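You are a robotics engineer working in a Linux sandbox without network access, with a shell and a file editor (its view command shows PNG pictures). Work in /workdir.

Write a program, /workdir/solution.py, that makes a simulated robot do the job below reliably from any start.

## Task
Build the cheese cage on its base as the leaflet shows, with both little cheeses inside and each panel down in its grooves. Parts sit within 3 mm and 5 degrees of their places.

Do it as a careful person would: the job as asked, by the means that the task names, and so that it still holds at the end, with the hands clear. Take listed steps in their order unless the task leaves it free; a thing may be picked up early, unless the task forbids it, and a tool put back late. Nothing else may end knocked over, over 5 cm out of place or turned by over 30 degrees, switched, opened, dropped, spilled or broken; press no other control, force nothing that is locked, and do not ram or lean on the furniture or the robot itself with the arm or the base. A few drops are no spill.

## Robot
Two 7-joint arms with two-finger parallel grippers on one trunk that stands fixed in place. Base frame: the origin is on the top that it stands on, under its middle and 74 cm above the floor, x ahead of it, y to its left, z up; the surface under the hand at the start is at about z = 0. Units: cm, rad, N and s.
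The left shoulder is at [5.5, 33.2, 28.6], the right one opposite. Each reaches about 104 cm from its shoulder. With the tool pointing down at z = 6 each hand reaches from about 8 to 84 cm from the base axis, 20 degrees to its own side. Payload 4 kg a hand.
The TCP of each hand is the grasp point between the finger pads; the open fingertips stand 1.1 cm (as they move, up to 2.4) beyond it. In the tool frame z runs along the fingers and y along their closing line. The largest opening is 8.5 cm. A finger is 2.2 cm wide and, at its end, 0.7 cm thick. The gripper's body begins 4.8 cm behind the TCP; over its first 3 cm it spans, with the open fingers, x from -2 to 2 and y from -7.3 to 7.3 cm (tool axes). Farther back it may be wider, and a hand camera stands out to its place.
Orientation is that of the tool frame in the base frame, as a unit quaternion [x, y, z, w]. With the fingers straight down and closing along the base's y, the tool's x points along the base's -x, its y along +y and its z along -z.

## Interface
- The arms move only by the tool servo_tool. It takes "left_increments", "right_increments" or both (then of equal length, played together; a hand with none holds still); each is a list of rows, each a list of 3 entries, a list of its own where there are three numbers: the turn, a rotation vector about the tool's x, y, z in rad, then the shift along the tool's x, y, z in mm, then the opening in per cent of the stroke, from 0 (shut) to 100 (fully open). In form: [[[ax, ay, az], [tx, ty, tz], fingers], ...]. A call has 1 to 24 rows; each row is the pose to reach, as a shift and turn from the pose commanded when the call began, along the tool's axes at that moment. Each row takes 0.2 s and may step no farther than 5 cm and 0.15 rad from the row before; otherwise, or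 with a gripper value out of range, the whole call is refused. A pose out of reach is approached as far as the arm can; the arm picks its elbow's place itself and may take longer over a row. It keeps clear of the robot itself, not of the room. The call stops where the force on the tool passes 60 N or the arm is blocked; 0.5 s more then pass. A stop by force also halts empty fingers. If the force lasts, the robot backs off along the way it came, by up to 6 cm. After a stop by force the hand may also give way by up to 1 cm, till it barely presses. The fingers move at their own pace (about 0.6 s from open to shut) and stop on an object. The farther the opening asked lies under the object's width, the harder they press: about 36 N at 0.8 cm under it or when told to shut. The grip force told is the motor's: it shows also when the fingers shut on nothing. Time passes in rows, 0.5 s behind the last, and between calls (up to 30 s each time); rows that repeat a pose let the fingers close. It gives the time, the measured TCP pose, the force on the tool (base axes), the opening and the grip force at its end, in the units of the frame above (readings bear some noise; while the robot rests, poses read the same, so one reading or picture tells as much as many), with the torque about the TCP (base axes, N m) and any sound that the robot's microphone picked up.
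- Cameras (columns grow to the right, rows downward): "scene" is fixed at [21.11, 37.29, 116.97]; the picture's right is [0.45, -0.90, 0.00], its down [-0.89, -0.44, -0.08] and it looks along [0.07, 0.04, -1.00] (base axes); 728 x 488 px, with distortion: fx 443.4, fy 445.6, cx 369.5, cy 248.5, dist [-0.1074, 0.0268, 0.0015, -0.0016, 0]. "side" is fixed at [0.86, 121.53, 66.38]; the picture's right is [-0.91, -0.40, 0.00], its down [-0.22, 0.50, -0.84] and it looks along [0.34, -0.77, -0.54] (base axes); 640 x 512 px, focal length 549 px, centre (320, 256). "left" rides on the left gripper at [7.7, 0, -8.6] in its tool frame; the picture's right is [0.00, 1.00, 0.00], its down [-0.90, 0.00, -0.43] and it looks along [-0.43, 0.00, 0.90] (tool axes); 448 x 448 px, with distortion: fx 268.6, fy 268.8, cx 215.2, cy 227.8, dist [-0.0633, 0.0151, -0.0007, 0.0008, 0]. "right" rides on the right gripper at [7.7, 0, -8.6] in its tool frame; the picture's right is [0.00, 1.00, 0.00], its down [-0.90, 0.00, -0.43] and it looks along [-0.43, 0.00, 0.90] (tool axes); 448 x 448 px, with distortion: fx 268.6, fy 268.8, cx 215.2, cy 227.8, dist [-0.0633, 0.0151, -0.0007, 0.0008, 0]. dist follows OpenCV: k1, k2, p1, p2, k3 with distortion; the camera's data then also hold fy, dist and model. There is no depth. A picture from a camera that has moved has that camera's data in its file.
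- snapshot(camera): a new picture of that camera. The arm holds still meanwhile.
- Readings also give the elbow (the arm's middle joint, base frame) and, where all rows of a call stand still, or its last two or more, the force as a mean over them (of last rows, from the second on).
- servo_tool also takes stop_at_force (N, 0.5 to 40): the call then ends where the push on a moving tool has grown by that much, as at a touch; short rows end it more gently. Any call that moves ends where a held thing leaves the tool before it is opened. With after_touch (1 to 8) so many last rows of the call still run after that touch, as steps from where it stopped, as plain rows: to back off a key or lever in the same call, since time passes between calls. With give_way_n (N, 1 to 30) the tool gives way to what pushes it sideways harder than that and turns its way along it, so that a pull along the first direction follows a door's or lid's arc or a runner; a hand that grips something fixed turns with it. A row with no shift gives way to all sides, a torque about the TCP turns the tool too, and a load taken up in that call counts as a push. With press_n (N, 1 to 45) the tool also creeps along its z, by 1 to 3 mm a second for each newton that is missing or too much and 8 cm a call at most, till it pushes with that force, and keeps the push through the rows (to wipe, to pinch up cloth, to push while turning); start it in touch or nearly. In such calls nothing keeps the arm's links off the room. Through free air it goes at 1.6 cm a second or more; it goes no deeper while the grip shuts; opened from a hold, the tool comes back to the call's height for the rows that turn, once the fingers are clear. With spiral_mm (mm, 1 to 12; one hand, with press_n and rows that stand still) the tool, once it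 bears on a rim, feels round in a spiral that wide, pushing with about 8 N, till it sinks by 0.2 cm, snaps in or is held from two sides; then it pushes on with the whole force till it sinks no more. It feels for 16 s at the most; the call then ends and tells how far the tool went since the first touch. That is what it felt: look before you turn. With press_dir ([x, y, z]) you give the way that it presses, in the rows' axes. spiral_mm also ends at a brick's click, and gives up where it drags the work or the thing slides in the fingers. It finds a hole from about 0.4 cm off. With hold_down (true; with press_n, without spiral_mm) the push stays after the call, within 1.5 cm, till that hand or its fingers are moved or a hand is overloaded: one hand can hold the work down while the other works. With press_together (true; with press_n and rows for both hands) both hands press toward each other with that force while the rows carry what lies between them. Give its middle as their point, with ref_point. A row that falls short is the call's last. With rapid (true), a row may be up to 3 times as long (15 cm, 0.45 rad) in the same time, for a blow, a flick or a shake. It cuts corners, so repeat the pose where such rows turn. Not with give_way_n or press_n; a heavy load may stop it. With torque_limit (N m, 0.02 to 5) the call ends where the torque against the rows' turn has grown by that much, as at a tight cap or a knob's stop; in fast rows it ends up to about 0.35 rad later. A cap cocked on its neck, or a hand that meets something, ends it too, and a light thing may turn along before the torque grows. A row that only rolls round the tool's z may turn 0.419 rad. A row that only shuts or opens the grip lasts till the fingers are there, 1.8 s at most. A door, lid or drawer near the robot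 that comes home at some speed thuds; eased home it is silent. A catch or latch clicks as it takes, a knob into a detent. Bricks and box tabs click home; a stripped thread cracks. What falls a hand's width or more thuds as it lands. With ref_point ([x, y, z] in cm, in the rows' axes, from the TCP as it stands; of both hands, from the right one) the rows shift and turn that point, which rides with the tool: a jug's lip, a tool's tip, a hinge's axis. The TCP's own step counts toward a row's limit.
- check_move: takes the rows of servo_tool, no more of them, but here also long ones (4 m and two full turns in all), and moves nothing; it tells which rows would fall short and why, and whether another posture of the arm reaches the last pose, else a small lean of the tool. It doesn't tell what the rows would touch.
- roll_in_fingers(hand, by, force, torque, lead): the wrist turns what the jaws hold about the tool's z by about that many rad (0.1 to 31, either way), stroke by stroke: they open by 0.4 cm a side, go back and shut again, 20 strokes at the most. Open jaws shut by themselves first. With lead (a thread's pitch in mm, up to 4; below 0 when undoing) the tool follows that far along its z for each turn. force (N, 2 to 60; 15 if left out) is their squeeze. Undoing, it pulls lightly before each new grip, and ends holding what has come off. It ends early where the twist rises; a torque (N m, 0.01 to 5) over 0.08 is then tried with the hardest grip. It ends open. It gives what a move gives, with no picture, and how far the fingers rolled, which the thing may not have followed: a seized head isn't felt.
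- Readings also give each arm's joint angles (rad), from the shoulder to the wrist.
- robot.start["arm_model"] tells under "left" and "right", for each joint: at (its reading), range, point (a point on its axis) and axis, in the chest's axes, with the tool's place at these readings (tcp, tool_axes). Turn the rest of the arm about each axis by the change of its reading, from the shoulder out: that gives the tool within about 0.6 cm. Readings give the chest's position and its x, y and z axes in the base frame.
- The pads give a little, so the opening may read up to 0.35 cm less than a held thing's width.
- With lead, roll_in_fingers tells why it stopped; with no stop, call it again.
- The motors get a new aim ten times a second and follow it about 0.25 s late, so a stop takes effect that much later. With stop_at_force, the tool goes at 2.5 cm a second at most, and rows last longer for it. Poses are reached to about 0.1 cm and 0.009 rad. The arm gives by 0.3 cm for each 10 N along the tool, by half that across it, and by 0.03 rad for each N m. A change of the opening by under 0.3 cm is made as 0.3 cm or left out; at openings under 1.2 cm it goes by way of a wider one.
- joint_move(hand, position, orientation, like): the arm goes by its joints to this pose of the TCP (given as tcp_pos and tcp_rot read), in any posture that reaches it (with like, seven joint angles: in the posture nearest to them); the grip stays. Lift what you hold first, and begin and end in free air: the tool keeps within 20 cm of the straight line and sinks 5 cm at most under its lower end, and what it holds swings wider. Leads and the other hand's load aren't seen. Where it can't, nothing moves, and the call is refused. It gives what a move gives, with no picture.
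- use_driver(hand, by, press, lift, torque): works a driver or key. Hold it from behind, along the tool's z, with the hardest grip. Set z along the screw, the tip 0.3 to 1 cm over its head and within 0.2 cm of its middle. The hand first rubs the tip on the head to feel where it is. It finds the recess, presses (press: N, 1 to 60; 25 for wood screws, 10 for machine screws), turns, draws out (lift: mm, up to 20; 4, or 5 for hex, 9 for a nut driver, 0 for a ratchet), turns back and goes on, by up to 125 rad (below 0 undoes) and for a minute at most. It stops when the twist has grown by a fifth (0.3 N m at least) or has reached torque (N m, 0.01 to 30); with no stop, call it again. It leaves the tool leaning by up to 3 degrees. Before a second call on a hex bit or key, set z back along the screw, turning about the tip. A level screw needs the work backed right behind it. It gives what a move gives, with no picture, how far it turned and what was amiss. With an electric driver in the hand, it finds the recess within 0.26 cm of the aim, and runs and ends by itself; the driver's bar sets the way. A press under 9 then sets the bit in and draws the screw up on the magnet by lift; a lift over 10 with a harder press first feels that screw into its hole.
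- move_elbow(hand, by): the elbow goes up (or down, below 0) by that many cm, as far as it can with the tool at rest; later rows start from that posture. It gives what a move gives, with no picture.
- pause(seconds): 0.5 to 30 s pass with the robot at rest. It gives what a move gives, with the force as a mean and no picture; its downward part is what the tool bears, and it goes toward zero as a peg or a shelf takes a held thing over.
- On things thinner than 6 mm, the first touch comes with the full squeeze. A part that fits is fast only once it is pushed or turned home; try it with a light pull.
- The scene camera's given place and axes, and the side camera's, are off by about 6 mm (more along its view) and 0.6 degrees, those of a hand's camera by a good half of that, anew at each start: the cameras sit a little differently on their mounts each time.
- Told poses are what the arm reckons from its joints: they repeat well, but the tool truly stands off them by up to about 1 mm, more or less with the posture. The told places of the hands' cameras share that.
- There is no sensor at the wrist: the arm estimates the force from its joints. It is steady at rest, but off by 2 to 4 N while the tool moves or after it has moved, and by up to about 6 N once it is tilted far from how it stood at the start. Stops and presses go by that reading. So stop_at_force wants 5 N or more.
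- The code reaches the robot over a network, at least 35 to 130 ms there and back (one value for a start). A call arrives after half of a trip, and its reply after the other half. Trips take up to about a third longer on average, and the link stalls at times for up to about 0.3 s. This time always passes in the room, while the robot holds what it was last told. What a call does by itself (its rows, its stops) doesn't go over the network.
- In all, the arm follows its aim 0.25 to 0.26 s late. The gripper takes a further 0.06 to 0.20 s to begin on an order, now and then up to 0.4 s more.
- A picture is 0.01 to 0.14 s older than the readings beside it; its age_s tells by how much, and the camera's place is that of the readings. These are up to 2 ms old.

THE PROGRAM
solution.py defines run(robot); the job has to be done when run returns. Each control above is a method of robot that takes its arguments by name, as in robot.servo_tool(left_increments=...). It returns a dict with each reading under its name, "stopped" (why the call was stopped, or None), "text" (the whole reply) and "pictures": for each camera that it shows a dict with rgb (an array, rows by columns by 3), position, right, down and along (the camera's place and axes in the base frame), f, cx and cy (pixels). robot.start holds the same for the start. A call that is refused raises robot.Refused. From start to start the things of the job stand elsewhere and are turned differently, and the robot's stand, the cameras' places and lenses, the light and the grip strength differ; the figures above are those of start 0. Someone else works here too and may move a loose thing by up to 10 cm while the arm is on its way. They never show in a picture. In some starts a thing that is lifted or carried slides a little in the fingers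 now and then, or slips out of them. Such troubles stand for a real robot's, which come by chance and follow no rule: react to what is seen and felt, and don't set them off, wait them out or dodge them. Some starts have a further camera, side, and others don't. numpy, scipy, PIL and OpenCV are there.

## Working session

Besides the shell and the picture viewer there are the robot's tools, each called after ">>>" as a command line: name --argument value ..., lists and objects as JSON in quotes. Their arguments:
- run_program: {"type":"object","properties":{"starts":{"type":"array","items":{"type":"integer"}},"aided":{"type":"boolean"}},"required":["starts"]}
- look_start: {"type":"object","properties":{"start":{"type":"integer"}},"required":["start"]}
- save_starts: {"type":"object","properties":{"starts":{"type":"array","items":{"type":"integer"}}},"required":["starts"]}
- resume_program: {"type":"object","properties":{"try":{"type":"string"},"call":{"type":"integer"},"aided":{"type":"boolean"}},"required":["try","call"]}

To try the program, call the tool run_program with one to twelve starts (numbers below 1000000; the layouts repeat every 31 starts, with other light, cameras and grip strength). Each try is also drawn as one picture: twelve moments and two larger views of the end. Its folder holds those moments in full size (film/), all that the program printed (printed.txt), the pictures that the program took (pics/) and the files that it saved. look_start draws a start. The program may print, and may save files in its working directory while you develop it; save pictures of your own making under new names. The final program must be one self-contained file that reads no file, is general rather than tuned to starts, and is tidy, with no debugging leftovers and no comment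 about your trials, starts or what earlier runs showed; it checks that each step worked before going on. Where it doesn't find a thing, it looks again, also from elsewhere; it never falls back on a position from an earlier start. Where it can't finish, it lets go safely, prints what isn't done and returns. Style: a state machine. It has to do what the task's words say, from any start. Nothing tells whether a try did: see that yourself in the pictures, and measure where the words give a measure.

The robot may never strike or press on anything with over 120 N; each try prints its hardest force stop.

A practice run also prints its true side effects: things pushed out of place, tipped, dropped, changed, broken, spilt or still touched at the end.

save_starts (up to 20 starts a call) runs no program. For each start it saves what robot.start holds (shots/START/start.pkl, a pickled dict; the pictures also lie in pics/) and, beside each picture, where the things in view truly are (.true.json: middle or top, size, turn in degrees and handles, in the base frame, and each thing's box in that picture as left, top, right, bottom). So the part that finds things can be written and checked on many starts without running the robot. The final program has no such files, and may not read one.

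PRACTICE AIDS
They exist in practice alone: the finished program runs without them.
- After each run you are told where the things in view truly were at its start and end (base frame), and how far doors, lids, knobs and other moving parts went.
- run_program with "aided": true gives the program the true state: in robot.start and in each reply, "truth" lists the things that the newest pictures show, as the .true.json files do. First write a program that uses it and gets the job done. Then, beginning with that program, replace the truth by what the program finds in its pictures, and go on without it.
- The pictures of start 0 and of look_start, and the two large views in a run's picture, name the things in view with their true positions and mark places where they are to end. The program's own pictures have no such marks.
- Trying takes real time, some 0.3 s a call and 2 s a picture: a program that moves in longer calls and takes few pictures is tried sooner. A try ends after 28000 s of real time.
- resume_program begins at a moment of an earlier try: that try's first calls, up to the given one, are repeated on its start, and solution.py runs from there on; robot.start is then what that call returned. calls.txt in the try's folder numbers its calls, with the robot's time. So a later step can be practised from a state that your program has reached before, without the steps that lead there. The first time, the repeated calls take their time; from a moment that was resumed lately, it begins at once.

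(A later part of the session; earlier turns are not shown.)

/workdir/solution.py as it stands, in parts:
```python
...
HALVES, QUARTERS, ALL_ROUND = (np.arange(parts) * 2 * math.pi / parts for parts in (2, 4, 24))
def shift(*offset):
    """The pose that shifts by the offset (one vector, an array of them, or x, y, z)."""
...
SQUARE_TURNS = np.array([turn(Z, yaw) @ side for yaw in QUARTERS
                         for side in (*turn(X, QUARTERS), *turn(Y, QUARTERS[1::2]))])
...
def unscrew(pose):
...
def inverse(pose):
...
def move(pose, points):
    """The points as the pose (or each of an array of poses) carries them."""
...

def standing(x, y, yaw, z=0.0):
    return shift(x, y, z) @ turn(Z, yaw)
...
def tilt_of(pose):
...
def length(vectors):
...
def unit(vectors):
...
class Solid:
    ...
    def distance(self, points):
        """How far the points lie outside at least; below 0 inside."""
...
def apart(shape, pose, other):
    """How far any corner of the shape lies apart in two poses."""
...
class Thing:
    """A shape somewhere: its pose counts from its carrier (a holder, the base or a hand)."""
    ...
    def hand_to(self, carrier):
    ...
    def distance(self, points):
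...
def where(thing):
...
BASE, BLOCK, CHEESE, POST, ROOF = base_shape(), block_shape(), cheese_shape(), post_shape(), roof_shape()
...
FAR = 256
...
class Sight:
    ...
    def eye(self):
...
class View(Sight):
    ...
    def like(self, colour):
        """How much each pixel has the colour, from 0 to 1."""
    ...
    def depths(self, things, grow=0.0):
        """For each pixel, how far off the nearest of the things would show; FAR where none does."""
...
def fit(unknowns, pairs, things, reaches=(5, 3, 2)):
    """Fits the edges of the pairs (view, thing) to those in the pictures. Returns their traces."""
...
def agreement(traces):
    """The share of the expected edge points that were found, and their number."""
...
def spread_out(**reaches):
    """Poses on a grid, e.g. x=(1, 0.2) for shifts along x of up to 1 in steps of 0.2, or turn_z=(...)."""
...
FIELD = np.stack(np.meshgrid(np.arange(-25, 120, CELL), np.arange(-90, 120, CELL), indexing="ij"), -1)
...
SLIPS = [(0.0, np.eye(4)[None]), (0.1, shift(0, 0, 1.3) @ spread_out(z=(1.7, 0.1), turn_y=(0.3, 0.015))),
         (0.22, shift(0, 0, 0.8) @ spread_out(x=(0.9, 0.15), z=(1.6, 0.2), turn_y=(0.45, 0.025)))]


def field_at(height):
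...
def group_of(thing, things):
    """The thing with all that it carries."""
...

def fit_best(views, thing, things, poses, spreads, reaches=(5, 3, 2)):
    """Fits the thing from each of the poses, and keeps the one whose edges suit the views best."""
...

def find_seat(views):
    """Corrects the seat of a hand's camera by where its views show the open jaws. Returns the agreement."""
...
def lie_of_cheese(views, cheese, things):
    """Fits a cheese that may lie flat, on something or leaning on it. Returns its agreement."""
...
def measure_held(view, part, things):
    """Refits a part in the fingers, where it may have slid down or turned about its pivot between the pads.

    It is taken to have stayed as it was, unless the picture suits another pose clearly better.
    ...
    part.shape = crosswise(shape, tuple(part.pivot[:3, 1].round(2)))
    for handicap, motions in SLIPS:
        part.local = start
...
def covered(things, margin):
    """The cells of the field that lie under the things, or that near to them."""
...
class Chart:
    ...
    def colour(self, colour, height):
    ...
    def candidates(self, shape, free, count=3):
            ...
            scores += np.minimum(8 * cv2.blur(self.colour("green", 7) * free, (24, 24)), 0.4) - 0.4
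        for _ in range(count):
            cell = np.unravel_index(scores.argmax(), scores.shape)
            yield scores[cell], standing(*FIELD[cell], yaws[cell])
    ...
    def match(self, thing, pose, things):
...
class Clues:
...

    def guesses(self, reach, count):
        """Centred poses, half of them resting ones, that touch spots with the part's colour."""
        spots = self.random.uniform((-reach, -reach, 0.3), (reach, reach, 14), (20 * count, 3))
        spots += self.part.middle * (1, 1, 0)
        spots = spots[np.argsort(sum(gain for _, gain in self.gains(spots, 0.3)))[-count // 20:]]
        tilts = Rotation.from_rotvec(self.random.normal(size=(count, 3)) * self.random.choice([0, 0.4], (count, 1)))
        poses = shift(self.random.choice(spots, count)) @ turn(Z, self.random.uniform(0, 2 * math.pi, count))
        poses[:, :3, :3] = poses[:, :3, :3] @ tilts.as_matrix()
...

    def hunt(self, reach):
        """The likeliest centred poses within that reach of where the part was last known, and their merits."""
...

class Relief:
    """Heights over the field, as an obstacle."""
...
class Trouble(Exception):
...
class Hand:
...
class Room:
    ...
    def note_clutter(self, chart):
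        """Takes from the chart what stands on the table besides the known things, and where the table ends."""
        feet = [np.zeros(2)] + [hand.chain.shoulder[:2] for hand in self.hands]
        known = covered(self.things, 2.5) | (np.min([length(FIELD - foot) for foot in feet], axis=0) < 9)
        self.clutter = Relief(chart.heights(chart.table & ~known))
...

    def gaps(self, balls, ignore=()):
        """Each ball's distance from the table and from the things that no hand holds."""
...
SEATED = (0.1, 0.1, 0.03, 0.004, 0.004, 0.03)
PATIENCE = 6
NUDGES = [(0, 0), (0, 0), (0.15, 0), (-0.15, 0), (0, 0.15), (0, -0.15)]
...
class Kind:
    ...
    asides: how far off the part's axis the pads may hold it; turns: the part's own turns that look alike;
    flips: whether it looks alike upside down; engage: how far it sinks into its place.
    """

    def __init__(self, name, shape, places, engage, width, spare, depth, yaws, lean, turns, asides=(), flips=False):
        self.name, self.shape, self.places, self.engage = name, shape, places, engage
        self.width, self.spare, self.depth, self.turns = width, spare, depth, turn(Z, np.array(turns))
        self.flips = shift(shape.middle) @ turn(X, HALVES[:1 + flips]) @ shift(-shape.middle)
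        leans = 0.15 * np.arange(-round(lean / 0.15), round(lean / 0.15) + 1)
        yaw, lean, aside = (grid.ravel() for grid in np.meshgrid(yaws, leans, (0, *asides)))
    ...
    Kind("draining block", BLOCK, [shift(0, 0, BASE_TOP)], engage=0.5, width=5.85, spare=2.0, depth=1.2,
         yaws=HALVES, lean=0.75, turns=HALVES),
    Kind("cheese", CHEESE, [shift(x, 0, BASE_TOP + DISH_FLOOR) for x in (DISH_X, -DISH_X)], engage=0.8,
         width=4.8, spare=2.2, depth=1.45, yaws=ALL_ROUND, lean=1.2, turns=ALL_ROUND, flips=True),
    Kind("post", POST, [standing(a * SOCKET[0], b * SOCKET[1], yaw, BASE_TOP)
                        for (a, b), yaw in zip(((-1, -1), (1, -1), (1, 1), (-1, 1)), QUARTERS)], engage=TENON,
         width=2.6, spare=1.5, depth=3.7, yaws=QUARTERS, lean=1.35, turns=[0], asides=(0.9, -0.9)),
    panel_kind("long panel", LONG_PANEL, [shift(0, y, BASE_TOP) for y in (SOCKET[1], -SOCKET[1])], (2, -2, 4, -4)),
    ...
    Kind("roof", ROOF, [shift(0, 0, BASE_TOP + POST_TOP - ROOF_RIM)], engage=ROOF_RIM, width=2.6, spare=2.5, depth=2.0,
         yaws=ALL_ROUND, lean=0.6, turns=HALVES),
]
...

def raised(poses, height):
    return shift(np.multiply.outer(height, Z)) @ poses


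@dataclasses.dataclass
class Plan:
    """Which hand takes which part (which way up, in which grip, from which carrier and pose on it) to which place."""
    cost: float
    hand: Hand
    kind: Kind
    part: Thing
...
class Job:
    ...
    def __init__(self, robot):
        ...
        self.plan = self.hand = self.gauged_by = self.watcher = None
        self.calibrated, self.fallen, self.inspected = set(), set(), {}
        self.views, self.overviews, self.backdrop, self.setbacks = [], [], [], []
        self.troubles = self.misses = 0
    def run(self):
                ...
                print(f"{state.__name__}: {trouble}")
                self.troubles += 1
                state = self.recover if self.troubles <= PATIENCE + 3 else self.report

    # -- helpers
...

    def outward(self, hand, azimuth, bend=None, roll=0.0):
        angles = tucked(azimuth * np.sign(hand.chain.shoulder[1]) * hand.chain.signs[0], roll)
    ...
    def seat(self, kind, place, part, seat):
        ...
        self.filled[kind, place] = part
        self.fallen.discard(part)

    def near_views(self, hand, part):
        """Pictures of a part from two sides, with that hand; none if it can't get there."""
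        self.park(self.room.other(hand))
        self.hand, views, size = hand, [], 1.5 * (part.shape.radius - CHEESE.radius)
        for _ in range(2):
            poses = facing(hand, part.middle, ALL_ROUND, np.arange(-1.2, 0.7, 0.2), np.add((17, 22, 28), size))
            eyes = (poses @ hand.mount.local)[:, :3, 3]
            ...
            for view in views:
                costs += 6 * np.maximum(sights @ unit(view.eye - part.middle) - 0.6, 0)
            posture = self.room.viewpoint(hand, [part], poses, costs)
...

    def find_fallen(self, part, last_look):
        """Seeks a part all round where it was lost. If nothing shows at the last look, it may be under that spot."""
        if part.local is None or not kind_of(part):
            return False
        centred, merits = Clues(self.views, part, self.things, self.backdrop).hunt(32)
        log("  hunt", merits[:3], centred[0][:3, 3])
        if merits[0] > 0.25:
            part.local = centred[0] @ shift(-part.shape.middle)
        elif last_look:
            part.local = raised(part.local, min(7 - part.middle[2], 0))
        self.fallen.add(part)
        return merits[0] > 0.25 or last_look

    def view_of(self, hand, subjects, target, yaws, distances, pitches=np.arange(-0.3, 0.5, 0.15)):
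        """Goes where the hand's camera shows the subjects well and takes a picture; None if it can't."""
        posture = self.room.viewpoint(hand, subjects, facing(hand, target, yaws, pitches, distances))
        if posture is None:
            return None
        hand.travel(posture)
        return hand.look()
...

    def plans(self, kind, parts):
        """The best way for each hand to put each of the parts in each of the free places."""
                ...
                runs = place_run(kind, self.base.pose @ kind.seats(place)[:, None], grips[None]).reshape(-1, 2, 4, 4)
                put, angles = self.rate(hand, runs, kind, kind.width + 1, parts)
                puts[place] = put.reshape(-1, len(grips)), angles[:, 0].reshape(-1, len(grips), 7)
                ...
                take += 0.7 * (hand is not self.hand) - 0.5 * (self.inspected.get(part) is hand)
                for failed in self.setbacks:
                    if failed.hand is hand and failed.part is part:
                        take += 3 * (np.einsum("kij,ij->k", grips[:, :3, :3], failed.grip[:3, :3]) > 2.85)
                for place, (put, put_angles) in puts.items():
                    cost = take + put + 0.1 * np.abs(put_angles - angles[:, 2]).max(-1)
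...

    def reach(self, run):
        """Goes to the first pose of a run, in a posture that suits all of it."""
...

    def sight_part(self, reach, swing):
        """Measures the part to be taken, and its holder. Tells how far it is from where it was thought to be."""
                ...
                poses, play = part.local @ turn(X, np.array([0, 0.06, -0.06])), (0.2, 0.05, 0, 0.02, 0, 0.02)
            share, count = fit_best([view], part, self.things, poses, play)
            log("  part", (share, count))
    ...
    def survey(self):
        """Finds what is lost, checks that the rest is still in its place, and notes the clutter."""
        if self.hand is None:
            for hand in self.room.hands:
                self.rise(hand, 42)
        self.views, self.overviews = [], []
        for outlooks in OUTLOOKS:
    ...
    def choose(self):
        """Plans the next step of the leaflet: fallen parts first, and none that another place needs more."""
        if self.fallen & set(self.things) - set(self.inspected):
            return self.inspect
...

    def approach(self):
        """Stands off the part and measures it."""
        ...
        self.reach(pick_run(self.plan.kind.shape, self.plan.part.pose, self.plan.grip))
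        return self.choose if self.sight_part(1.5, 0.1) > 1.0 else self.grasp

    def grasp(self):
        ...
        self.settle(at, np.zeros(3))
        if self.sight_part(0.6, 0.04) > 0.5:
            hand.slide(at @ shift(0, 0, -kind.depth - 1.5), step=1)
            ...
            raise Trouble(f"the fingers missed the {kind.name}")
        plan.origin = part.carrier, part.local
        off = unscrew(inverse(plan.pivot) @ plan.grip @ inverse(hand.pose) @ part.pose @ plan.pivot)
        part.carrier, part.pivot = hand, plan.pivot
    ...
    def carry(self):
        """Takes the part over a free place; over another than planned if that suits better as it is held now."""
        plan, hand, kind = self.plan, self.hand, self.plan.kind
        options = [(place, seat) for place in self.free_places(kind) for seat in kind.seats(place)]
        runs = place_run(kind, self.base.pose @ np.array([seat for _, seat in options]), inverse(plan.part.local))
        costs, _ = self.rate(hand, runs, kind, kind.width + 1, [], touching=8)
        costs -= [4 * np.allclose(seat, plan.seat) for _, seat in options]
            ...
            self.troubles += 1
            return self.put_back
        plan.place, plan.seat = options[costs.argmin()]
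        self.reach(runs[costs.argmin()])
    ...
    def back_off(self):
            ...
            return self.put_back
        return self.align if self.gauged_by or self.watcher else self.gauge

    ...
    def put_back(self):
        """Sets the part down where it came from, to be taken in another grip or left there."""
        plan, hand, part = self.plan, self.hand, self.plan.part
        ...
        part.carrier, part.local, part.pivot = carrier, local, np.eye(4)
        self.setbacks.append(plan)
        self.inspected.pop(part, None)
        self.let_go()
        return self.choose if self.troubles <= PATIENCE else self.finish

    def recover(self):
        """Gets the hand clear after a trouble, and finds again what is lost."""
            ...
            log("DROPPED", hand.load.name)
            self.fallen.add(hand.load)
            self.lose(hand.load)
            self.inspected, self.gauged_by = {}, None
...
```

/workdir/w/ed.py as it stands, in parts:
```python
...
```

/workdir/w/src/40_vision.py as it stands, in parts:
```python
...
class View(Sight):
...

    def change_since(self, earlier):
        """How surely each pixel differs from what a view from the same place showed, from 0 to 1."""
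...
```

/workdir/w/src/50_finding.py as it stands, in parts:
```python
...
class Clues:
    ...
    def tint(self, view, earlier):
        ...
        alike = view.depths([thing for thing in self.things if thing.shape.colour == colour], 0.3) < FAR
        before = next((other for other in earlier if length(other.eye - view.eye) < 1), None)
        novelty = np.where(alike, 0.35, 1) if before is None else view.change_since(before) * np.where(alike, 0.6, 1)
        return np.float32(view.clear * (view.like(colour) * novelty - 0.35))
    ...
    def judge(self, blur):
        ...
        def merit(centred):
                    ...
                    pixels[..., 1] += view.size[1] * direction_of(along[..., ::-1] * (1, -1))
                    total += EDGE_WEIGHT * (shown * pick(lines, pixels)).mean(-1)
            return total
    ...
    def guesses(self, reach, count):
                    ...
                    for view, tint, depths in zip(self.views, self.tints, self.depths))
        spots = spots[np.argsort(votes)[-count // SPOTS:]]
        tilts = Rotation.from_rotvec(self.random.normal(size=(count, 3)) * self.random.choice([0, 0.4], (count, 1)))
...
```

```bash
cd /workdir/w; cat > t35.py <<'EOF'
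from cases2 import *
import time
C=module(); ims=[]; C.log=lambda *a:None
if os.environ.get('X'): exec(os.environ['X'])
for f in sorted(x for p in sys.argv[1].split(',') for x in glob.glob('/workdir/runs/%s/log.txt'%p)):
    run=f.split('/')[3]; L=open(f).read().split('\n'); d=None
    for i,l in enumerate(L):
        if not l.startswith('DROPPED'): continue
        d=d or shots(run)
        n=int(next(x for x in L[i:] if x.startswith('[survey]')).split()[-1]); r=int(next(x for x in L[:i][::-1] if x.startswith('[recover]')).split()[-1])
        job=load_state(C,d,n); part=job.plan.part; part.local=load_state(C,d,r).plan.part.pose; part.carrier=None
        V=[view_of(C,job,s) for s in d['shots'] if s['n']>n][:15]; E=[view_of(C,job,s) for s in d['shots'][:15]]
        kind=[k for k,s in NAMES(C).items() if s is part.shape][0]; T=[]
        for v in V:
            T+=[t for t in v.shot['truth'] or [] if t['name']==kind and not any(o is not part and o.shape is part.shape and np.linalg.norm(o.middle-t['centre'])<.8 for o in job.things)]
        t0=time.process_time(); fell=part.middle
        centred,m=C.Clues(V,part,job.things,E).hunt(32); c=centred[0][:3,3]
        t=min(T,key=lambda t:np.linalg.norm(c-t['centre'])) if T else None
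        e=np.linalg.norm(c-t['centre']) if t else -1
        print(run,n,part.name[:6],'merit %.2f'%m[0],c.round(1),t and (t['centre'],t['tilt']),'err %.1f'%e,'BAD' if e>4 else '','skid %.0f'%np.linalg.norm((fell-c)[:2]),'cpu %.0f'%(time.process_time()-t0),flush=True)
EOF
(python3 t35.py '026_*,025_start135,025_start142' > o1.txt 2>&1 &  python3 t35.py '027_*,029*' > o2.txt 2>&1; wait); cat o1.txt o2.txt
```

```text
025_start135 89 cheese merit -0.72 [67.6  4.9  4.6] ([65.7, -14.4, 1.1], 0) err 19.7 BAD skid 19 cpu 26
025_start142 88 cheese merit 2.70 [36.  19.6  1.8] ([35.4, 19.5, 1.1], 0) err 0.9  skid 1 cpu 20
026_start151 159 post merit 1.41 [10.4 40.4  1. ] ([10.3, 40.4, 1.3], 90) err 0.3  skid 12 cpu 19
026_start151 321 post merit 2.45 [24.3 42.8  2.1] ([24.4, 42.8, 2.3], 83) err 0.3  skid 9 cpu 18
026_start151 479 post merit 2.92 [42.5 42.9  1.2] ([42.4, 42.8, 1.3], 90) err 0.2  skid 10 cpu 20
026_start152 163 post merit 0.58 [13.7 74.4  6.1] ([12.9, 74.4, 5.9], 0) err 0.8  skid 1 cpu 23
026_start152 249 post merit 0.30 [ 6.8 83.3  7.9] ([5.5, 89.5, 8.3], 0) err 6.4 BAD skid 6 cpu 21
026_start152 332 post merit 0.54 [15.  68.   8.1] ([13.9, 68.2, 6.8], 0) err 1.7  skid 1 cpu 21
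026_start152 490 post merit 0.56 [14.8 68.1  8.1] ([13.9, 68.2, 6.8], 0) err 1.6  skid 21 cpu 19
026_start153 159 post merit 2.86 [37.3 52.3  2.6] ([37.2, 52.2, 2.2], 76) err 0.4  skid 6 cpu 24
026_start153 242 post merit 2.85 [37.5 51.8  2.5] ([37.2, 52.2, 2.2], 76) err 0.6  skid 4 cpu 24
026_start153 330 post merit 3.54 [49.7 31.1  1.6] ([49.7, 30.9, 1.3], 90) err 0.3  skid 10 cpu 22
026_start153 414 post merit 3.49 [49.6 31.   1.3] ([49.7, 30.9, 1.3], 90) err 0.1  skid 29 cpu 18
026_start154 251 panel merit 0.33 [71.4 -6.6  7.6] ([68.2, -6.4, 6.4], 34) err 3.4  skid 6 cpu 23
026_start155 255 panel merit 0.59 [28.6 41.1  9. ] ([28.0, 43.1, 6.9], 66) err 2.9  skid 4 cpu 25
026_start155 340 panel merit 1.35 [49.3 18.6  0.3] ([49.2, 18.7, 0.3], 90) err 0.2  skid 20 cpu 19
026_start156 348 panel merit 1.57 [ 51.1 -35.5   0.3] ([51.2, -35.8, 0.3], 90) err 0.3  skid 22 cpu 27
026_start156 404 panel merit 2.00 [ 59.6 -23.7   1.7] ([59.8, -23.8, 1.7], 84) err 0.2  skid 7 cpu 25
026_start157 334 panel merit -0.16 [50.  -6.5  7.1] ([45.7, 2.4, 7.6], 0) err 9.9 BAD skid 10 cpu 24
026_start157 463 panel merit 0.92 [53.1 -7.   4.1] ([53.3, -6.8, 3.8], 42) err 0.4  skid 5 cpu 26
026_start158 58 draini merit 1.42 [35.7 59.3  5.4] ([35.5, 56.9, 0.9], 0) err 5.1 BAD skid 3 cpu 18
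026_start158 110 draini merit 1.94 [35.6 60.9  1.9] ([35.8, 60.8, 0.9], 180) err 1.0  skid 13 cpu 18
026_start158 164 draini merit 0.51 [28.6 42.3  6.2] ([29.0, 42.1, 3.9], 176) err 2.4  skid 1 cpu 18
027_start151 168 post merit 2.04 [32.2 58.8  1.5] ([32.1, 58.2, 1.3], 90) err 0.6  skid 13 cpu 18
027_start151 261 post merit 0.93 [32.3 44.8  6.1] ([32.6, 44.8, 5.9], 0) err 0.4  skid 1 cpu 21
027_start151 349 post merit 2.35 [44.3 35.4  1.4] ([43.9, 36.1, 1.3], 90) err 0.9  skid 10 cpu 19
027_start152 159 post merit 1.35 [18.7 79.5  2.7] ([18.6, 79.3, 1.3], 90) err 1.4  skid 9 cpu 23
027_start152 245 post merit 0.93 [11.9 87.8  4.2] ([10.4, 87.1, 3.6], 114) err 1.8  skid 10 cpu 23
027_start152 411 post merit 0.35 [21.9 66.1  5.1] ([11.5, 57.5, 6.8], 0) err 13.5 BAD skid 13 cpu 20
027_start153 63 draini merit 0.67 [32.5 28.2  8.4] ([33.1, 30.6, 3.5], 0) err 5.5 BAD skid 2 cpu 19
027_start153 186 post merit 1.95 [36.8 56.   1.9] ([37.1, 56.0, 2.3], 81) err 0.5  skid 5 cpu 22
027_start153 265 post merit 0.67 [30.5 38.9  4.4] ([30.9, 38.8, 4.5], 98) err 0.5  skid 2 cpu 25
027_start153 470 post merit 2.59 [38.9 47.2  1.1] ([38.9, 47.4, 1.3], 90) err 0.3  skid 16 cpu 23
027_start154 303 panel merit -0.13 [43.2 -9.1  0. ] ([64.7, -7.5, 7.2], 0) err 22.8 BAD skid 22 cpu 25
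027_start154 434 panel merit 1.04 [54.4 -8.1  4.2] ([54.4, -7.8, 4.2], 35) err 0.3  skid 3 cpu 25
027_start155 251 panel merit -0.00 [ 6.3 33.3  6.7] ([27.4, 47.0, 7.9], 5) err 25.2 BAD skid 25 cpu 22
027_start157 340 panel merit -0.19 [50.  -6.4  7.5] ([45.8, 2.3, 7.6], 0) err 9.6 BAD skid 10 cpu 27
027_start157 433 panel merit -0.23 [50.1 -5.7  7.6] ([70.1, -25.4, 5.0], 180) err 28.2 BAD skid 6 cpu 32
027_start159 58 draini merit 1.71 [41.5 -3.9  5. ] ([41.4, -3.8, 3.9], 7) err 1.1  skid 1 cpu 20
027_start159 227 cheese merit 2.20 [66.4 -4.1  4.8] ([66.0, -4.2, 4.4], 135) err 0.6  skid 2 cpu 24
027_start160 89 cheese merit 2.93 [64.   3.4  1.9] ([64.5, 3.7, 1.1], 0) err 0.9  skid 3 cpu 18
027_start160 189 cheese merit 2.71 [59.   0.3  2. ] ([59.5, 0.5, 1.1], 0) err 1.0  skid 4 cpu 21
027_start160 280 post merit 0.56 [ 17.3 -13.    8.6] ([15.1, -13.1, 6.8], 13) err 2.8  skid 7 cpu 22
029_start202 51 draini merit -0.43 [16.7 56.   9.2] ([31.1, 76.5, 0.9], 0) err 26.4 BAD skid 25 cpu 20
```

```bash
cd /workdir/w; grep -h "seated" ../runs/02[79]*/log.txt | awk '{n=$2; if($2=="draining")n="block"; s=$(NF-1); gsub(/\(/,"",s); a[n]=a[n]" "s} END{for(k in a){print k; system("echo "a[k]" | tr \" \" \"\\n\" | sort -n | head -8 | tr \"\\n\" \" \"; echo")}}'; python3 -c "
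from dev import *
fs=sorted(glob.glob('/workdir/runs/028_start202/pics/*.png'))[-3:]
ims=[]
for f in fs:
    im=cv2.imread(f)[:,:,::-1].copy(); im=(255*(im/255.)**0.7).astype(np.uint8); cv2.putText(im,f[-14:],(5,25),0,.8,(255,255,0),2); ims.append(im)
mont(ims,3,'a.png')
"
```

```text
block
0.86 0.90 0.91 0.92 0.93 0.93 0.94 0.95 
cheese
0.59 0.70 0.72 0.72 0.74 0.74 0.74 0.75 
panel
0.55 0.58 0.60 0.67 0.76 0.86 0.86 0.88 
roof
0.85 0.88 0.98 
post
0.60 0.81 0.85 0.85 0.86 0.87 0.87 0.87 
```

View /workdir/w/a.png

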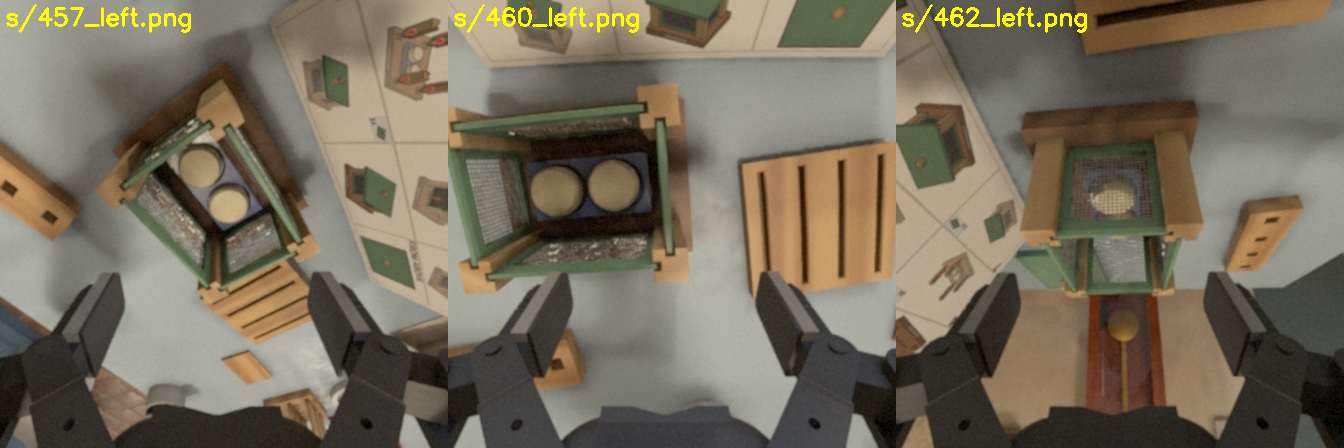

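```bash
cd /workdir/w; cat > t36.py <<'EOF'
from cases2 import *
C=module(); C.log=lambda *a:None; R={}
for run in sorted(x.split('/')[3] for p in sys.argv[1].split(',') for x in glob.glob('/workdir/runs/%s/log.txt'%p)):
    d=shots(run); ns=sorted(d['states'])
    for s in d['shots']:
        if s['state'] not in('gauge','approach','grasp') or s['cam']=='scene' or not s['truth']: continue
        nxt=[n for n in ns if n>=s['n']]
        if not nxt: continue
        prev=load_state(C,d,s['n']-1)
        if not prev.plan or prev.plan.kind.shape is not C.POST: continue
        job=load_state(C,d,nxt[0]); v=view_of(C,job,s)
        if s['state']=='gauge': parts=[p for p in job.filled.values() if p.shape is C.POST][-1:]
        else:
            parts=[job.plan.part] if s['state']=='approach' else []
            if s['state']=='grasp': job=prev; parts=[job.plan.part]; C.follow_up(v,parts[0].carrier or parts[0],job.things,.6,.04)
        for p in parts:
            if p not in job.things or p.carrier is None or p.carrier in job.room.hands: continue
            t=min([t for t in s['truth'] if t['name']=='grooved post'] or [None],key=lambda t:t and np.linalg.norm(p.middle-t['centre']))
            if not t or np.linalg.norm(p.middle-t['centre'])>.6: continue
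            q=round(C.wrap(math.radians(t['yaw'])-C.yaw_of(p.pose))/(math.pi/2)); start=p.local@C.turn(C.Z,q*math.pi/2); m=[]
            for a in C.QUARTERS:
                sh,n=C.fit_best([v],p,job.things,[start@C.turn(C.Z,a)],C.SEATED); m.append((sh-.55)*n)
            R.setdefault(s['state'],[]).append(m[0]-max(m[1:]))
            if q: print(run,s['n'],s['state'],'believed wrong',q,np.round(m,1))
for k,v in R.items(): print(k,len(v),np.round(sorted(v),1))
EOF
(python3 t36.py '025_*' > o1.txt 2>&1 &  python3 t36.py '027_*,029*' > o2.txt 2>&1; wait); cat o1.txt o2.txt
```

```text
approach 39 [ 3.1  3.6  3.9  4.1  4.1  4.4  4.6  4.8  5.4  5.6  5.6  5.8  5.8  5.9  6.   6.2  6.3  6.4  6.6  6.7  7.   7.   7.   7.1  7.3  7.3  7.3  7.4  7.4  7.6  7.6  8.   8.4
  8.8  9.2  9.3  9.5  9.7 10.1]
grasp 41 [-3.   1.6  1.6  4.4  4.6  5.3  5.4  5.9  6.   6.   6.3  7.4  7.5  8.   8.2  8.3  8.4  8.5  8.5  8.6  9.1  9.2  9.3  9.6  9.6  9.9 10.  10.3 10.8 10.9 10.9 10.9 11.
 11.1 11.2 11.4 11.7 11.8 12.  12.  12.6]
gauge 2 [ 3.3 17.5]
027_start151 450 gauge believed wrong -1 [29.2  7.  -6.6 19.3]
approach 32 [ 3.7  4.7  5.1  5.4  5.4  5.5  5.6  5.7  6.   6.   6.3  6.3  6.3  6.5  6.6  6.6  7.1  7.8  8.1  8.3  8.4  8.5  8.6  8.7  8.8  9.1  9.6  9.8 10.5 10.5 10.9 11.8]
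grasp 34 [-0.2  4.9  5.2  6.3  6.6  6.7  7.   7.2  7.5  7.5  7.7  7.8  8.3  8.4  9.   9.   9.   9.2  9.3  9.3  9.3  9.9 10.2 10.3 10.6 10.6 10.6 10.9 10.9 11.1 11.5 11.6 12.6
 13.4]
gauge 35 [-8.4 -1.   4.9  8.2  8.5  8.6  8.7  9.3  9.9 10.3 10.3 11.4 11.4 12.9 13.  13.  13.2 13.2 13.5 14.  14.4 14.4 14.8 15.4 16.  17.2 17.2 17.6 17.7 18.4 19.2 19.9 20.6
 20.8 21.6]
```

```bash
cd /workdir/w; cat > e3.py <<'EOF'
from ed import *
# ---- finding
sub('50','''         (0.22, shift(0, 0, 0.8) @ spread_out(x=(0.9, 0.15), z=(1.6, 0.2), turn_y=(0.45, 0.025)))]
''','''         (0.22, shift(0, 0, 0.8) @ spread_out(x=(0.9, 0.15), z=(1.6, 0.2), turn_y=(0.45, 0.025)))]
TWIRLS = [(0.05, shift(0, 0, 0.6) @ spread_out(z=(0.9, 0.3), turn_y=(0.12, 0.04), turn_z=(0.8, 0.02)))]
''')
sub('50','for handicap, motions in SLIPS:','for handicap, motions in SLIPS + TWIRLS * (shape is ROOF):')
sub('50','''    """Refits a part in the fingers, where it may have slid down or turned about its pivot between the pads.
''','''    """Refits a part in the fingers, where it may have slid down or turned about its pivot (the roof: its knob).
''')
cut('50','def fit_best(','def find_seat','''def fit_best(views, thing, things, poses, spreads, favour=0.0):
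    """Fits the thing from each of the poses, and keeps the one whose edges suit the views best.

    favour: by how many edge points another pose has to beat the first. Returns the agreement.
    """
    options = []
    for thing.local in poses:
        share, count = agreement(fit([(thing, spreads)], [(view, thing) for view in views], things))
        options.append(((share - 0.55) * count + favour * (not options), (share, count), thing.local))
    log("  best", *[option[1] for option in sorted(options, key=lambda o: -o[0])[:6]])
    _, result, thing.local = max(options, key=lambda option: option[0])
    return result


''')
sub('50','total += EDGE_WEIGHT * (shown','total += 2 * (shown')
sub('50','-count // SPOTS:','-count // (20 if reach > 10 else 2):')
sub('50','''    def guesses(self, reach, count):
        """Centred poses, half of them resting ones, that touch spots with the part's colour."""''','''    def guesses(self, reach, count, avoid):
        """Centred poses, half of them resting ones, that touch spots with the part's colour."""''')
sub('50','''        spots += self.part.middle * (1, 1, 0)
''','''        spots += self.part.middle * (1, 1, 0)
        for place in avoid:
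            spots = spots[length(spots - place) > 10]
''')
cut('50','    def hunt(self, reach):','class Relief:','''    def hunt(self, reach, avoid=()):
        """The likeliest centred poses within that reach of where the part was last known, and their merits."""
        centred, merit = self.guesses(reach, 20000, avoid), self.judge(0.7)
        merits = np.concatenate([merit(some) for some in np.array_split(centred, 10)])
        centred, _ = self.refine(centred[np.argsort(-merits)[:120]], 1.6, 0.6)
        return self.refine(centred[:60], 0.9, 0.35)


def lie_of_part(views, part, things, likely):
    """Fits a part that may lie anyhow, though rather in one of the likely poses. Tells whether it was found."""
    shape, last = part.shape, part.local
    part.pivot = shift(shape.middle)
    alike = SQUARE_TURNS[np.abs(np.abs(SQUARE_TURNS[:, :3, :3]) @ shape.size - shape.size).max(1) < 0.6]

    def option(centred, bonus):
        poses = (np.array(centred)[:, None] @ alike @ inverse(part.pivot)).reshape(-1, 4, 4)
        share, count = fit_best(views, part, things, poses, (0.3, 0.3, 0.3, 0.08, 0.08, 0.08), favour=3)
        local, part.local = part.local, last
        return (share + bonus) * (count > 30), local

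    likely = [pose @ part.pivot for pose in likely if length(move(pose, shape.middle) - part.middle) < 9]
    options = [option(likely, 0.12)] if likely else []
    if not options or options[0][0] < 0.97:
        clues = Clues(views, part, things)
        centred, _ = clues.hunt(7)
        centred, _ = clues.refine((centred[:8, None] @ alike).reshape(-1, 4, 4), 0.6, 0.2)
        options.append(option(clues.refine(centred[:24], 0.3, 0.12)[0][:3], 0))
    log("  near hunt", *[option[0] for option in options])
    merit, part.local = max(options + [(0.66, last)], key=lambda option: option[0])
    part.pivot = inverse(part.local) @ shift(part.middle)
    return merit > 0.66


''')
# ---- room
sub('60','''    def gaps(self, balls, ignore=()):''','''    def free_spots(self, near, count=3):
        """Spots on the table with room round them, not far from that point."""
        spots = field_at(1)[::4, ::4].reshape(-1, 3)
        balls = np.c_[spots, np.zeros(len(spots))]
        room = [self.clutter.gaps(balls), self.unseen.gaps(balls)] + [thing.distance(spots) for thing in self.things]
        room += [length(spots - foot) - 14 for foot in self.feet()]
        merits = np.min(room, axis=0).clip(0, 13) - 0.06 * length(spots - near)
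        for _ in range(count):
            best = merits.argmax()
            if np.min(room, axis=0)[best] > 7:
                yield spots[best] * (1, 1, 0)
            merits[length(spots - spots[best]) < 18] = -np.inf

    def feet(self):
        return [np.zeros(3)] + [hand.chain.shoulder * (1, 1, 0) for hand in self.hands]

    def gaps(self, balls, ignore=()):''')
sub('60','''        feet = [np.zeros(2)] + [hand.chain.shoulder[:2] for hand in self.hands]
        known = covered(self.things, 2.5) | (np.min([length(FIELD - foot) for foot in feet], axis=0) < 9)''',
'''        known = covered(self.things, 2.5) | (np.min([length(FIELD - foot[:2]) for foot in self.feet()], axis=0) < 9)''')
# ---- kinds
sub('70','''    flips: whether it looks alike upside down; engage: how far it sinks into its place.
    """

    def __init__(self, name, shape, places, engage, width, spare, depth, yaws, lean, turns, asides=(), flips=False):''',
'''    flips: whether it looks alike upside down; engage: how far it sinks into its place;
    ups: which of its axes may point up when it is laid down for another grip.
    """

    def __init__(self, name, shape, places, engage, width, spare, depth, yaws, lean, turns,
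                 asides=(), flips=False, ups=()):''')
sub('70','''        self.flips = shift(shape.middle) @ turn(X, HALVES[:1 + flips]) @ shift(-shape.middle)
''','''        body = shape.solids[0].middle
        self.ends = shift(body) @ turn(X, HALVES[:1 + (shape is not ROOF)]) @ shift(-body)
        self.flips = self.ends[:1 + flips]
        rests = [turn(Z, yaw) @ lie @ shift(-shape.middle) for up in ups for yaw in (0, math.pi / 4)
                 for lie in SQUARE_TURNS if lie[2, :3] @ up > 0.5]
        self.rests = [raised(rest, -move(rest, shape.corners)[:, 2].min()) for rest in rests]
''')
sub('70','''def raised(poses, height):
    return shift(np.multiply.outer(height, Z)) @ poses


''','')
sub('10','''def standing(x, y''','''def raised(poses, height):
    return shift(np.multiply.outer(height, Z)) @ poses


def standing(x, y''')
sub('70','yaws=HALVES, lean=0.75, turns=HALVES),','yaws=HALVES, lean=0.75, turns=HALVES, ups=(Z, X, -X)),')
sub('70','turns=ALL_ROUND, flips=True),','turns=ALL_ROUND, flips=True, ups=(Z, -Z)),')
sub('70','turns=[0], asides=(0.9, -0.9)),','turns=[0], asides=(0.9, -0.9),\n         ups=(X, Y, -X, -Y)),')
sub('70','yaws=ALL_ROUND, lean=0.6, turns=HALVES),','yaws=ALL_ROUND, lean=0.6, turns=HALVES, ups=(Z,)),')
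sub('70','''    """Which hand takes which part (which way up, in which grip, from which carrier and pose on it) to which place."""''',
'''    """Which hand takes which part (which way up, in which grip, from which carrier and pose on it) to which place.

    With no place, the seat is a pose on the table where the part is laid down for another grip.
    """''')
sub('70','''        self.calibrated, self.fallen, self.inspected = set(), set(), {}
        self.views, self.overviews, self.backdrop, self.setbacks = [], [], [], []''','''        self.calibrated, self.fallen, self.inspected = set(), {}, {}
        self.views, self.overviews, self.first_views, self.setbacks, self.false_leads = [], [], [], [], []''')
sub('70','        self.fallen.discard(part)\n','        self.fallen.pop(part, None)\n')
sub('70','''    def near_views(self, hand, part):
        """Pictures of a part from two sides, with that hand; none if it can't get there."""''','''    def near_views(self, hand, part, count):
        """Pictures of a part from that many sides, with that hand; none if it can't get there."""''')
sub('70','''        for _ in range(2):
            poses = facing(hand, part.middle''','''        for _ in range(count):
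            poses = facing(hand, part.middle''')
sub('70','''                costs += 6 * np.maximum(sights @ unit(view.eye - part.middle) - 0.6, 0)''','''                costs += 3 * count * np.maximum(sights @ unit(view.eye - part.middle) - 0.6, 0)''')
cut('70','    def find_fallen(','    def view_of(','''    def find_fallen(self, part, last_look):
        """Seeks a part all round where it was lost. If little shows at the last look, it may be under that spot."""
        if part.local is None or not kind_of(part):
            return False
        part.local = self.fallen.setdefault(part, part.local)
        leads = self.false_leads[len(self.false_leads) // 3 * 3:]
        views = [view for view in self.views + self.overviews if view.match(self.first_views)]
        centred, merits = Clues(views, part, self.things, self.first_views).hunt(32, leads)
        log("  hunt", merits[:3], centred[0][:3, 3])
        under = part.middle.clip((-FAR, -FAR, 0), (FAR, FAR, 6))
        if merits[0] > 0.6 or any(length(lead - under) < 3 for lead in leads):
            part.local = centred[0] @ shift(-part.shape.middle)
        elif last_look:
            part.local = shift(under - part.middle) @ part.local
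        else:
            return False
        return True

''')
sub('50','''        before = next((other for other in earlier if length(other.eye - view.eye) < 1), None)
''','''        before = view.match(earlier)
''')
sub('40','''    def change_since(self''','''    def match(self, views):
        """The first of the views that was taken from the same place, or None."""
        return next((view for view in views if np.allclose(view.pose, self.pose, atol=0.04 + 0.5 * np.eye(4)[3])), None)

    def change_since(self''')
sub('70','''    def reach(self, run):''','''    def detour(self, kind, part):
        """A plan to lay a part down so that it can be taken to its place, as it can't from where it lies; or None."""
        rests = [shift(spot) @ rest for spot in self.room.free_spots(self.base.middle) for rest in kind.rests]
        ways = {}
        for hand, end in itertools.product(self.room.hands, kind.ends) if rests else ():
            grips = end @ kind.grips
            take, _ = self.rate(hand, pick_run(kind.shape, part.pose, grips), kind, kind.width + kind.spare, [part])
            take += self.distrust(hand, part, grips) + 0.2 * kind.grip_costs
            for g in [g for g in np.argsort(take)[:12:2] if np.isfinite(take[g])]:
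                put, _ = self.rate(hand, place_run(kind, np.array(rests), grips[g]), kind, kind.width + 1, [part])
                for k in np.flatnonzero(np.isfinite(put)):
                    plan = Plan(take[g] + put[k], hand, kind, part, (part.carrier, part.local),
                                grips[g], end @ kind.pivots[g], None, rests[k])
                    ways[k] = min(ways.get(k, plan), plan, key=lambda plan: plan.cost)
        laid = {Thing(part.name, part.shape, plan.seat): plan
                for plan in sorted(ways.values(), key=lambda plan: plan.cost)[:24]}
        onward = min(self.plans(kind, laid, [part]), key=lambda plan: plan.cost + laid[plan.part].cost, default=None)
        return onward and laid[onward.part]

    def distrust(self, hand, part, grips):
        """An extra cost for grips like those that have failed since a part was last put in place."""
        return sum(3 * (np.einsum("kij,ij->k", grips[:, :3, :3], failed.grip[:3, :3]) > 2.85)
                   for failed in self.setbacks if failed.hand is hand and failed.part is part)

    def reach(self, run):''')
sub('70','    def plans(self, kind, parts):','    def plans(self, kind, parts, ignore):')
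sub('70','kind, kind.width + 1, parts)','kind, kind.width + 1, ignore)')
sub('70','''                for failed in self.setbacks:
                    if failed.hand is hand and failed.part is part:
                        take += 3 * (np.einsum("kij,ij->k", grips[:, :3, :3], failed.grip[:3, :3]) > 2.85)
''','''                take += self.distrust(hand, part, grips)
''')
sub('70','''    def sight_part(self, reach, swing):''','''    def sight_part(self, reach, swing, favour):''')
sub('70','fit_best([view], part, self.things, poses, play)','fit_best([view], part, self.things, poses, play, favour)')
sub('70','self.sight_part(1.5, 0.1)','self.sight_part(1.5, 0.1, 1)')
sub('70','self.sight_part(0.6, 0.04)','self.sight_part(0.6, 0.04, 6)')
sub('70','''        if self.hand is None:
            self.backdrop = [(view.eye, (view.like("table") < 0.5) & (view.depths(self.things, 0.5) == FAR))
                             for view in self.views]
''','''        self.first_views = self.first_views or self.views + self.overviews
''')
cut('70','        if self.fallen & set(self.things)','    def approach(self)','''        if self.doubtful():
            return self.inspect
        kind = next((kind for kind in KINDS if self.free_places(kind)), None)
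        if kind is None:
            return self.finish
        parts = [part for part in self.things if part.shape is kind.shape and part not in self.filled.values()]
        plans = sorted(self.plans(kind, parts, parts), key=lambda plan: plan.cost)
        costs = np.full((len(parts), len(kind.places)), 100.0)
        for plan in plans[::-1]:
            costs[parts.index(plan.part), plan.place] = plan.cost

        def urgency(plan):
            rest = np.delete(np.delete(costs, parts.index(plan.part), 0), plan.place, 1)
            return 20 * (plan.part in self.fallen) - 2 * plan.cost - rest[linear_sum_assignment(rest)].sum()

        stuck = [part for part, row in zip(parts, costs) if row.min() == 100 and (part in self.fallen or not plans)]
        plan = next(filter(None, (self.detour(kind, part) for part in stuck)), max(plans, key=urgency, default=None))
        if plan is None:
            raise Trouble(f"there is no way to put a {kind.name} in place")
        plan.part.place(plan.origin[1])
        log("  plan", plan.hand.side, kind.name, where(plan.part), "cost", plan.cost, "lean", math.pi - tilt_of(plan.grip), "aside", length(plan.pivot[:2, 3]), "DETOUR" * (plan.place is None))
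        self.plan, self.hand, self.misses = plan, plan.hand, 0
        self.park(self.room.other(plan.hand))
        if self.gauged_by is not plan.hand and plan.place is not None:
            return self.gauge
        if kind.shape is CHEESE and self.inspected.get(plan.part) is not plan.hand:
            return self.inspect
        return self.approach

    def gauge(self):
        """Measures the base with the working hand, and checks the parts on it that are new or may have moved."""
        base, hand = self.base, self.hand
        unsure = {place: part for place, part in self.filled.items() if part not in self.inspected and not hand.load}
        view = self.view_of(hand, [base, *unsure.values()][:2], base.middle + 3 * Z, ALL_ROUND, (24, 28, 32))
        if view is None:
            raise Trouble("the base can't be seen from near by")
        base_share, count = follow_up(view, base, self.things, 1.2, 0.06)
        log("  gauged", (base_share, count))
        if count < 40 and hand.load:
            self.troubles += 1
            return self.put_back
        for place, part in unsure.items():
            seat = part.local
            turns = turn(Z, QUARTERS[:4 if part.shape is POST else 1])
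            share, count = fit_best([view], part, self.things, seat @ turns, SEATED, favour=4)
            log("  seated", part.name, (share, count))
            if count > 20 and (share < 0.5 or apart(part.shape, seat, part.local) > 1):
                del self.filled[place]
                part.hand_to(None)
                self.fallen[part], self.gauged_by = part.local, None
                return self.inspect
            self.inspected[part] = hand
        if base_share < 0.6:
            self.lose(base)
            raise Trouble("the base is not where it was")
        self.gauged_by = hand
        return self.carry if hand.load else self.choose

    def inspect(self):
        """Finds from several sides how a cheese or a fallen part lies; the latter may also sit in a place."""
        doubtful, base = self.doubtful(), self.base
        part = doubtful or self.plan.part
        kind = kind_of(part)
        hands = sorted(self.room.hands, key=lambda hand: abs(length(hand.chain.shoulder - part.middle) - 50))
        tries = (self.near_views(hand, part, 3 if doubtful else 2) for hand in (hands if doubtful else [self.hand]))
        views = next(filter(None, tries), None)
        if views is None:
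            raise Trouble(f"the {part.name} can't be seen from near by")
        if length(part.middle - base.middle) < 15:
            pairs = list(itertools.product(views, group_of(base, self.things)))
            fit([(base, (0.1, 0.1, 0, 0, 0, 0.01))], pairs, self.things)
            self.gauged_by = None
        likely, lead = [base.pose @ kind.places[place] for place in self.free_places(kind)], part.middle
        if self.plan.part is part:
            carrier, local = self.plan.origin
            likely.append(carrier.pose @ local if carrier else local)
        if not (kind.shape is CHEESE and lie_of_cheese(views, part, self.things) > 0.6
                or lie_of_part(views, part, self.things, likely)):
            self.false_leads.append(lead)
            self.lose(part)
            raise Trouble(f"the {part.name} is not where it was")
        log("  lies", where(part))
        self.inspected[part], self.false_leads = self.hand, []
        if part in self.fallen:
            self.fallen[part] = part.local
        middle = shift(kind.shape.middle)
        for place in self.free_places(kind):
            for seat, flip in itertools.product(kind.seats(place), kind.flips):
                off = unscrew(inverse(base.pose @ seat @ middle) @ part.pose @ flip @ middle)
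                if length(off[:3]) < 0.35 and length(off[3:]) < 0.2:
                    self.seat(kind, place, part, seat)
        return self.choose

''')
sub('70','''    def outward(self''','''    def doubtful(self):
        """A fallen part that has been found but not looked at from near by, or None."""
        return next((part for part in self.fallen if part in self.things and part not in self.inspected), None)

    def outward(self''')
sub('70','''        plan.origin = part.carrier, part.local
''','''        plan.origin = (None, plan.seat) if plan.place is None else (part.carrier, part.local)
''')
sub('70','''        plan, hand, kind = self.plan, self.hand, self.plan.kind
        options = ''','''        plan, hand, kind = self.plan, self.hand, self.plan.kind
        if plan.place is None:
            return self.put_back
        options = ''')
sub('70','return self.align if self.gauged_by or self.watcher else self.gauge','return self.align if self.gauged_by or self.watcher or self.misses < 2 else self.gauge')
sub('70','''        """Sets the part down where it came from, to be taken in another grip or left there."""''','''        """Sets the part down where it came from or where a detour has it, to be taken anew or left there."""''')
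sub('70','''        self.setbacks.append(plan)
        self.inspected.pop(part, None)
''','''        self.setbacks.append(plan)
        self.inspected.pop(part, None)
        self.troubles += 1
        if carrier is None:
            self.fallen[part] = local
''')
sub('70','''            self.troubles += 1
            return self.put_back
        plan.place''','''            return self.put_back
        plan.place''')
sub('70','''            self.troubles += 1
            return self.put_back
        for place''','''            return self.put_back
        for place''')
sub('70','''            self.troubles += 1
            return self.put_back
        return self.align''','''            return self.put_back
        return self.align''')
sub('70','''            self.fallen.add(hand.load)
''','''            self.fallen[hand.load] = hand.load.pose
''')
sub('70','PATIENCE = 6','PATIENCE = 8')
EOF
python3 e3.py; python3 mk.py; python3 undef.py ../solution.py; cat t29.py
```

```text
undefined {'RESUME': 2222, 'HOOK': 2228}
unused ['BLOCK_TOP', 'CHEESE_RADIUS', 'CHEESE_TOP', 'POST_HALF', 'persistent_id', 'persistent_load', 'sys']
"""plan the whole job offline on every layout"""
from dev import *
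import time
C=module()
C.log=lambda *a:None
def job_for(s):
    st=pickle.load(open(f'/workdir/shots/{s}/start.pkl','rb')); job=C.Job(FakeRobot(dict(start=st))); job.lost=[]
    T=true_things(C,layout_truth(s)); job.room.things=T
    for t in T:
        if t.shape is C.POST: t.local[2,3]=2.4
    job.base=next(t for t in T if t.shape is C.BASE); job.room.unseen=job.room.clutter; job.park=lambda h:None
    for h in job.room.hands: h.angles=job.outward(h,1.75)
    return job
if __name__=='__main__':
  for s in [int(a) for a in sys.argv[1:]] or range(31):
    job=job_for(s); out=[]; t=time.process_time()
    print(s,len(job.things),end=' ')
    try:
        while job.choose()!=job.finish:
            p=job.plan; p.part.local=job.base.pose@p.seat; job.filled[p.kind,p.place]=p.part
            out.append('%s%.1f/%.2f'%(p.hand.side[0],p.cost,math.pi-C.tilt_of(p.grip)))
    except C.Trouble as e: out.append(str(e))
    print(' '.join(out),flush=True)
```

```bash
cd /workdir/w; python3 - <<'EOF'
from ed import *
sub('70','if part.local is None or not kind_of(part):','if part.local is None or not (kind_of(part) and self.first_views):')
EOF
cat > t37.py <<'EOF'
"""random fallen parts: is there a plan, a detour, or none"""
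from t29 import *
rng=np.random.default_rng(int(sys.argv[2])); what=sys.argv[1]
for s in rng.permutation(31)[:int(sys.argv[3])]:
    job=job_for(s); K={'post':2,'block':0,'cheese':1}[what]; kind=C.KINDS[K]
    def fill(k,pl):
        p=next(t for t in job.things if t.shape is k.shape and t not in job.filled.values()); p.local=job.base.pose@k.places[pl]; job.filled[k,pl]=p
    for k in C.KINDS[:K]:
        for pl in range(len(k.places)): fill(k,pl)
    for pl in rng.permutation(len(kind.places))[:rng.integers(len(kind.places))]: fill(kind,int(pl))
    part=next(t for t in job.things if t.shape is kind.shape and t not in job.filled.values()); src=part.middle; others=[t for t in job.things if t is not part]
    while True:
        c=src+rng.random()**2*(job.base.middle-src)+np.r_[rng.normal(size=2)*8,0]
        lie={'post':C.turn(C.X,math.pi/2)@C.turn(C.Z,rng.choice(C.QUARTERS)),'block':C.turn(C.X,math.pi),'cheese':C.turn(C.X,math.pi/2)}[what]
        pose=C.standing(c[0],c[1],rng.random()*6.3)@lie@C.shift(-kind.shape.middle); pose=C.raised(pose,-C.move(pose,kind.shape.corners)[:,2].min())
        pts=C.move(pose,kind.shape.points)
        if min(t.distance(pts).min() for t in others)>0.05 and pts[:,0].min()>0 and min(np.linalg.norm(c[:2]-f[:2]) for f in job.room.feet())>12: break
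    part.local=pose; job.fallen[part]=pose; job.inspected[part]=job.room.hands[0]
    job.room.things=[t for t in job.things if t is part or t.shape is not kind.shape or t in job.filled.values() or True]
    t=time.process_time()
    try: job.choose(); p=job.plan; r='%s %s %.1f'%('other' if p.part is not part else 'DETOUR' if p.place is None else 'direct',p.hand.side,p.cost)
    except C.Trouble as e: r='NONE'
    print(s,part.middle.round(),'gap %.1f'%min(t.distance(pts).min() for t in others),r,'cpu %.0f'%(time.process_time()-t),flush=True)
EOF
(python3 t37.py post 1 31 > o1.txt 2>&1 &  (python3 t37.py block 2 12; python3 t37.py cheese 2 12) > o2.txt 2>&1; wait); paste o1.txt o2.txt | expand -t 62
```

```text
Traceback (most recent call last):                            16 [30. 83.  1.] gap 6.0 DETOUR left 0.1 cpu 1
  File "/workdir/w/t37.py", line 5, in <module>               27 [46. 43.  1.] gap 6.0 DETOUR left 0.1 cpu 1
    job=job_for(s); K={'post':2,'block':0,'cheese':1}[what]; kind=C.KINDS[K]                                                7 [24.  5.  1.] gap 0.2 DETOUR right 0.1 cpu 1
  File "/workdir/w/t29.py", line 7, in job_for                25 [35.  4.  1.] gap 3.0 DETOUR right 0.2 cpu 1
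    st=pickle.load(open(f'/workdir/shots/{s}/start.pkl','rb')); job=C.Job(FakeRobot(dict(start=st))); job.lost=[]           10 [14.  2.  1.] gap 0.9 NONE cpu 0
AttributeError: module 'cc' has no attribute 'Job'            22 [12. -2.  1.] gap 2.3 NONE cpu 0
                                                              15 [25. 78.  1.] gap 2.6 DETOUR left 0.1 cpu 1
                                                              14 [17. -5.  1.] gap 1.6 DETOUR right 0.3 cpu 1
                                                              20 [ 20. -10.   1.] gap 4.6 DETOUR left 0.1 cpu 1
                                                              18 [38. 47.  1.] gap 2.1 DETOUR left 0.1 cpu 1
                                                              12 [19. 80.  1.] gap 9.9 DETOUR left 0.1 cpu 1
                                                              16 [24. 41.  2.] gap 7.8 direct left 2.0 cpu 1
                                                              27 [ 40. -15.   2.] gap 14.5 direct left 2.2 cpu 1
                                                              7 [85. 15.  2.] gap 12.5 direct left 2.1 cpu 1
                                                              25 [72. -8.  2.] gap 1.0 direct left 4.0 cpu 1
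                                                              10 [ 66. -31.   2.] gap 20.0 direct left 1.2 cpu 1
                                                              23 [ 91. -33.   2.] gap 17.5 direct right 5.0 cpu 1
                                                              22 [ 76. -20.   2.] gap 7.1 direct right 4.6 cpu 1
                                                              15 [ 31. -15.   2.] gap 13.2 direct right 1.9 cpu 1
                                                              14 [ 78. -29.   2.] gap 14.8 direct right 2.9 cpu 1
                                                              20 [89. -6.  2.] gap 12.6 direct right 2.2 cpu 1
                                                              18 [35. 11.  2.] gap 1.9 direct left 1.5 cpu 2
                                                              12 [48. 12.  2.] gap 19.6 direct left 1.8 cpu 1
```

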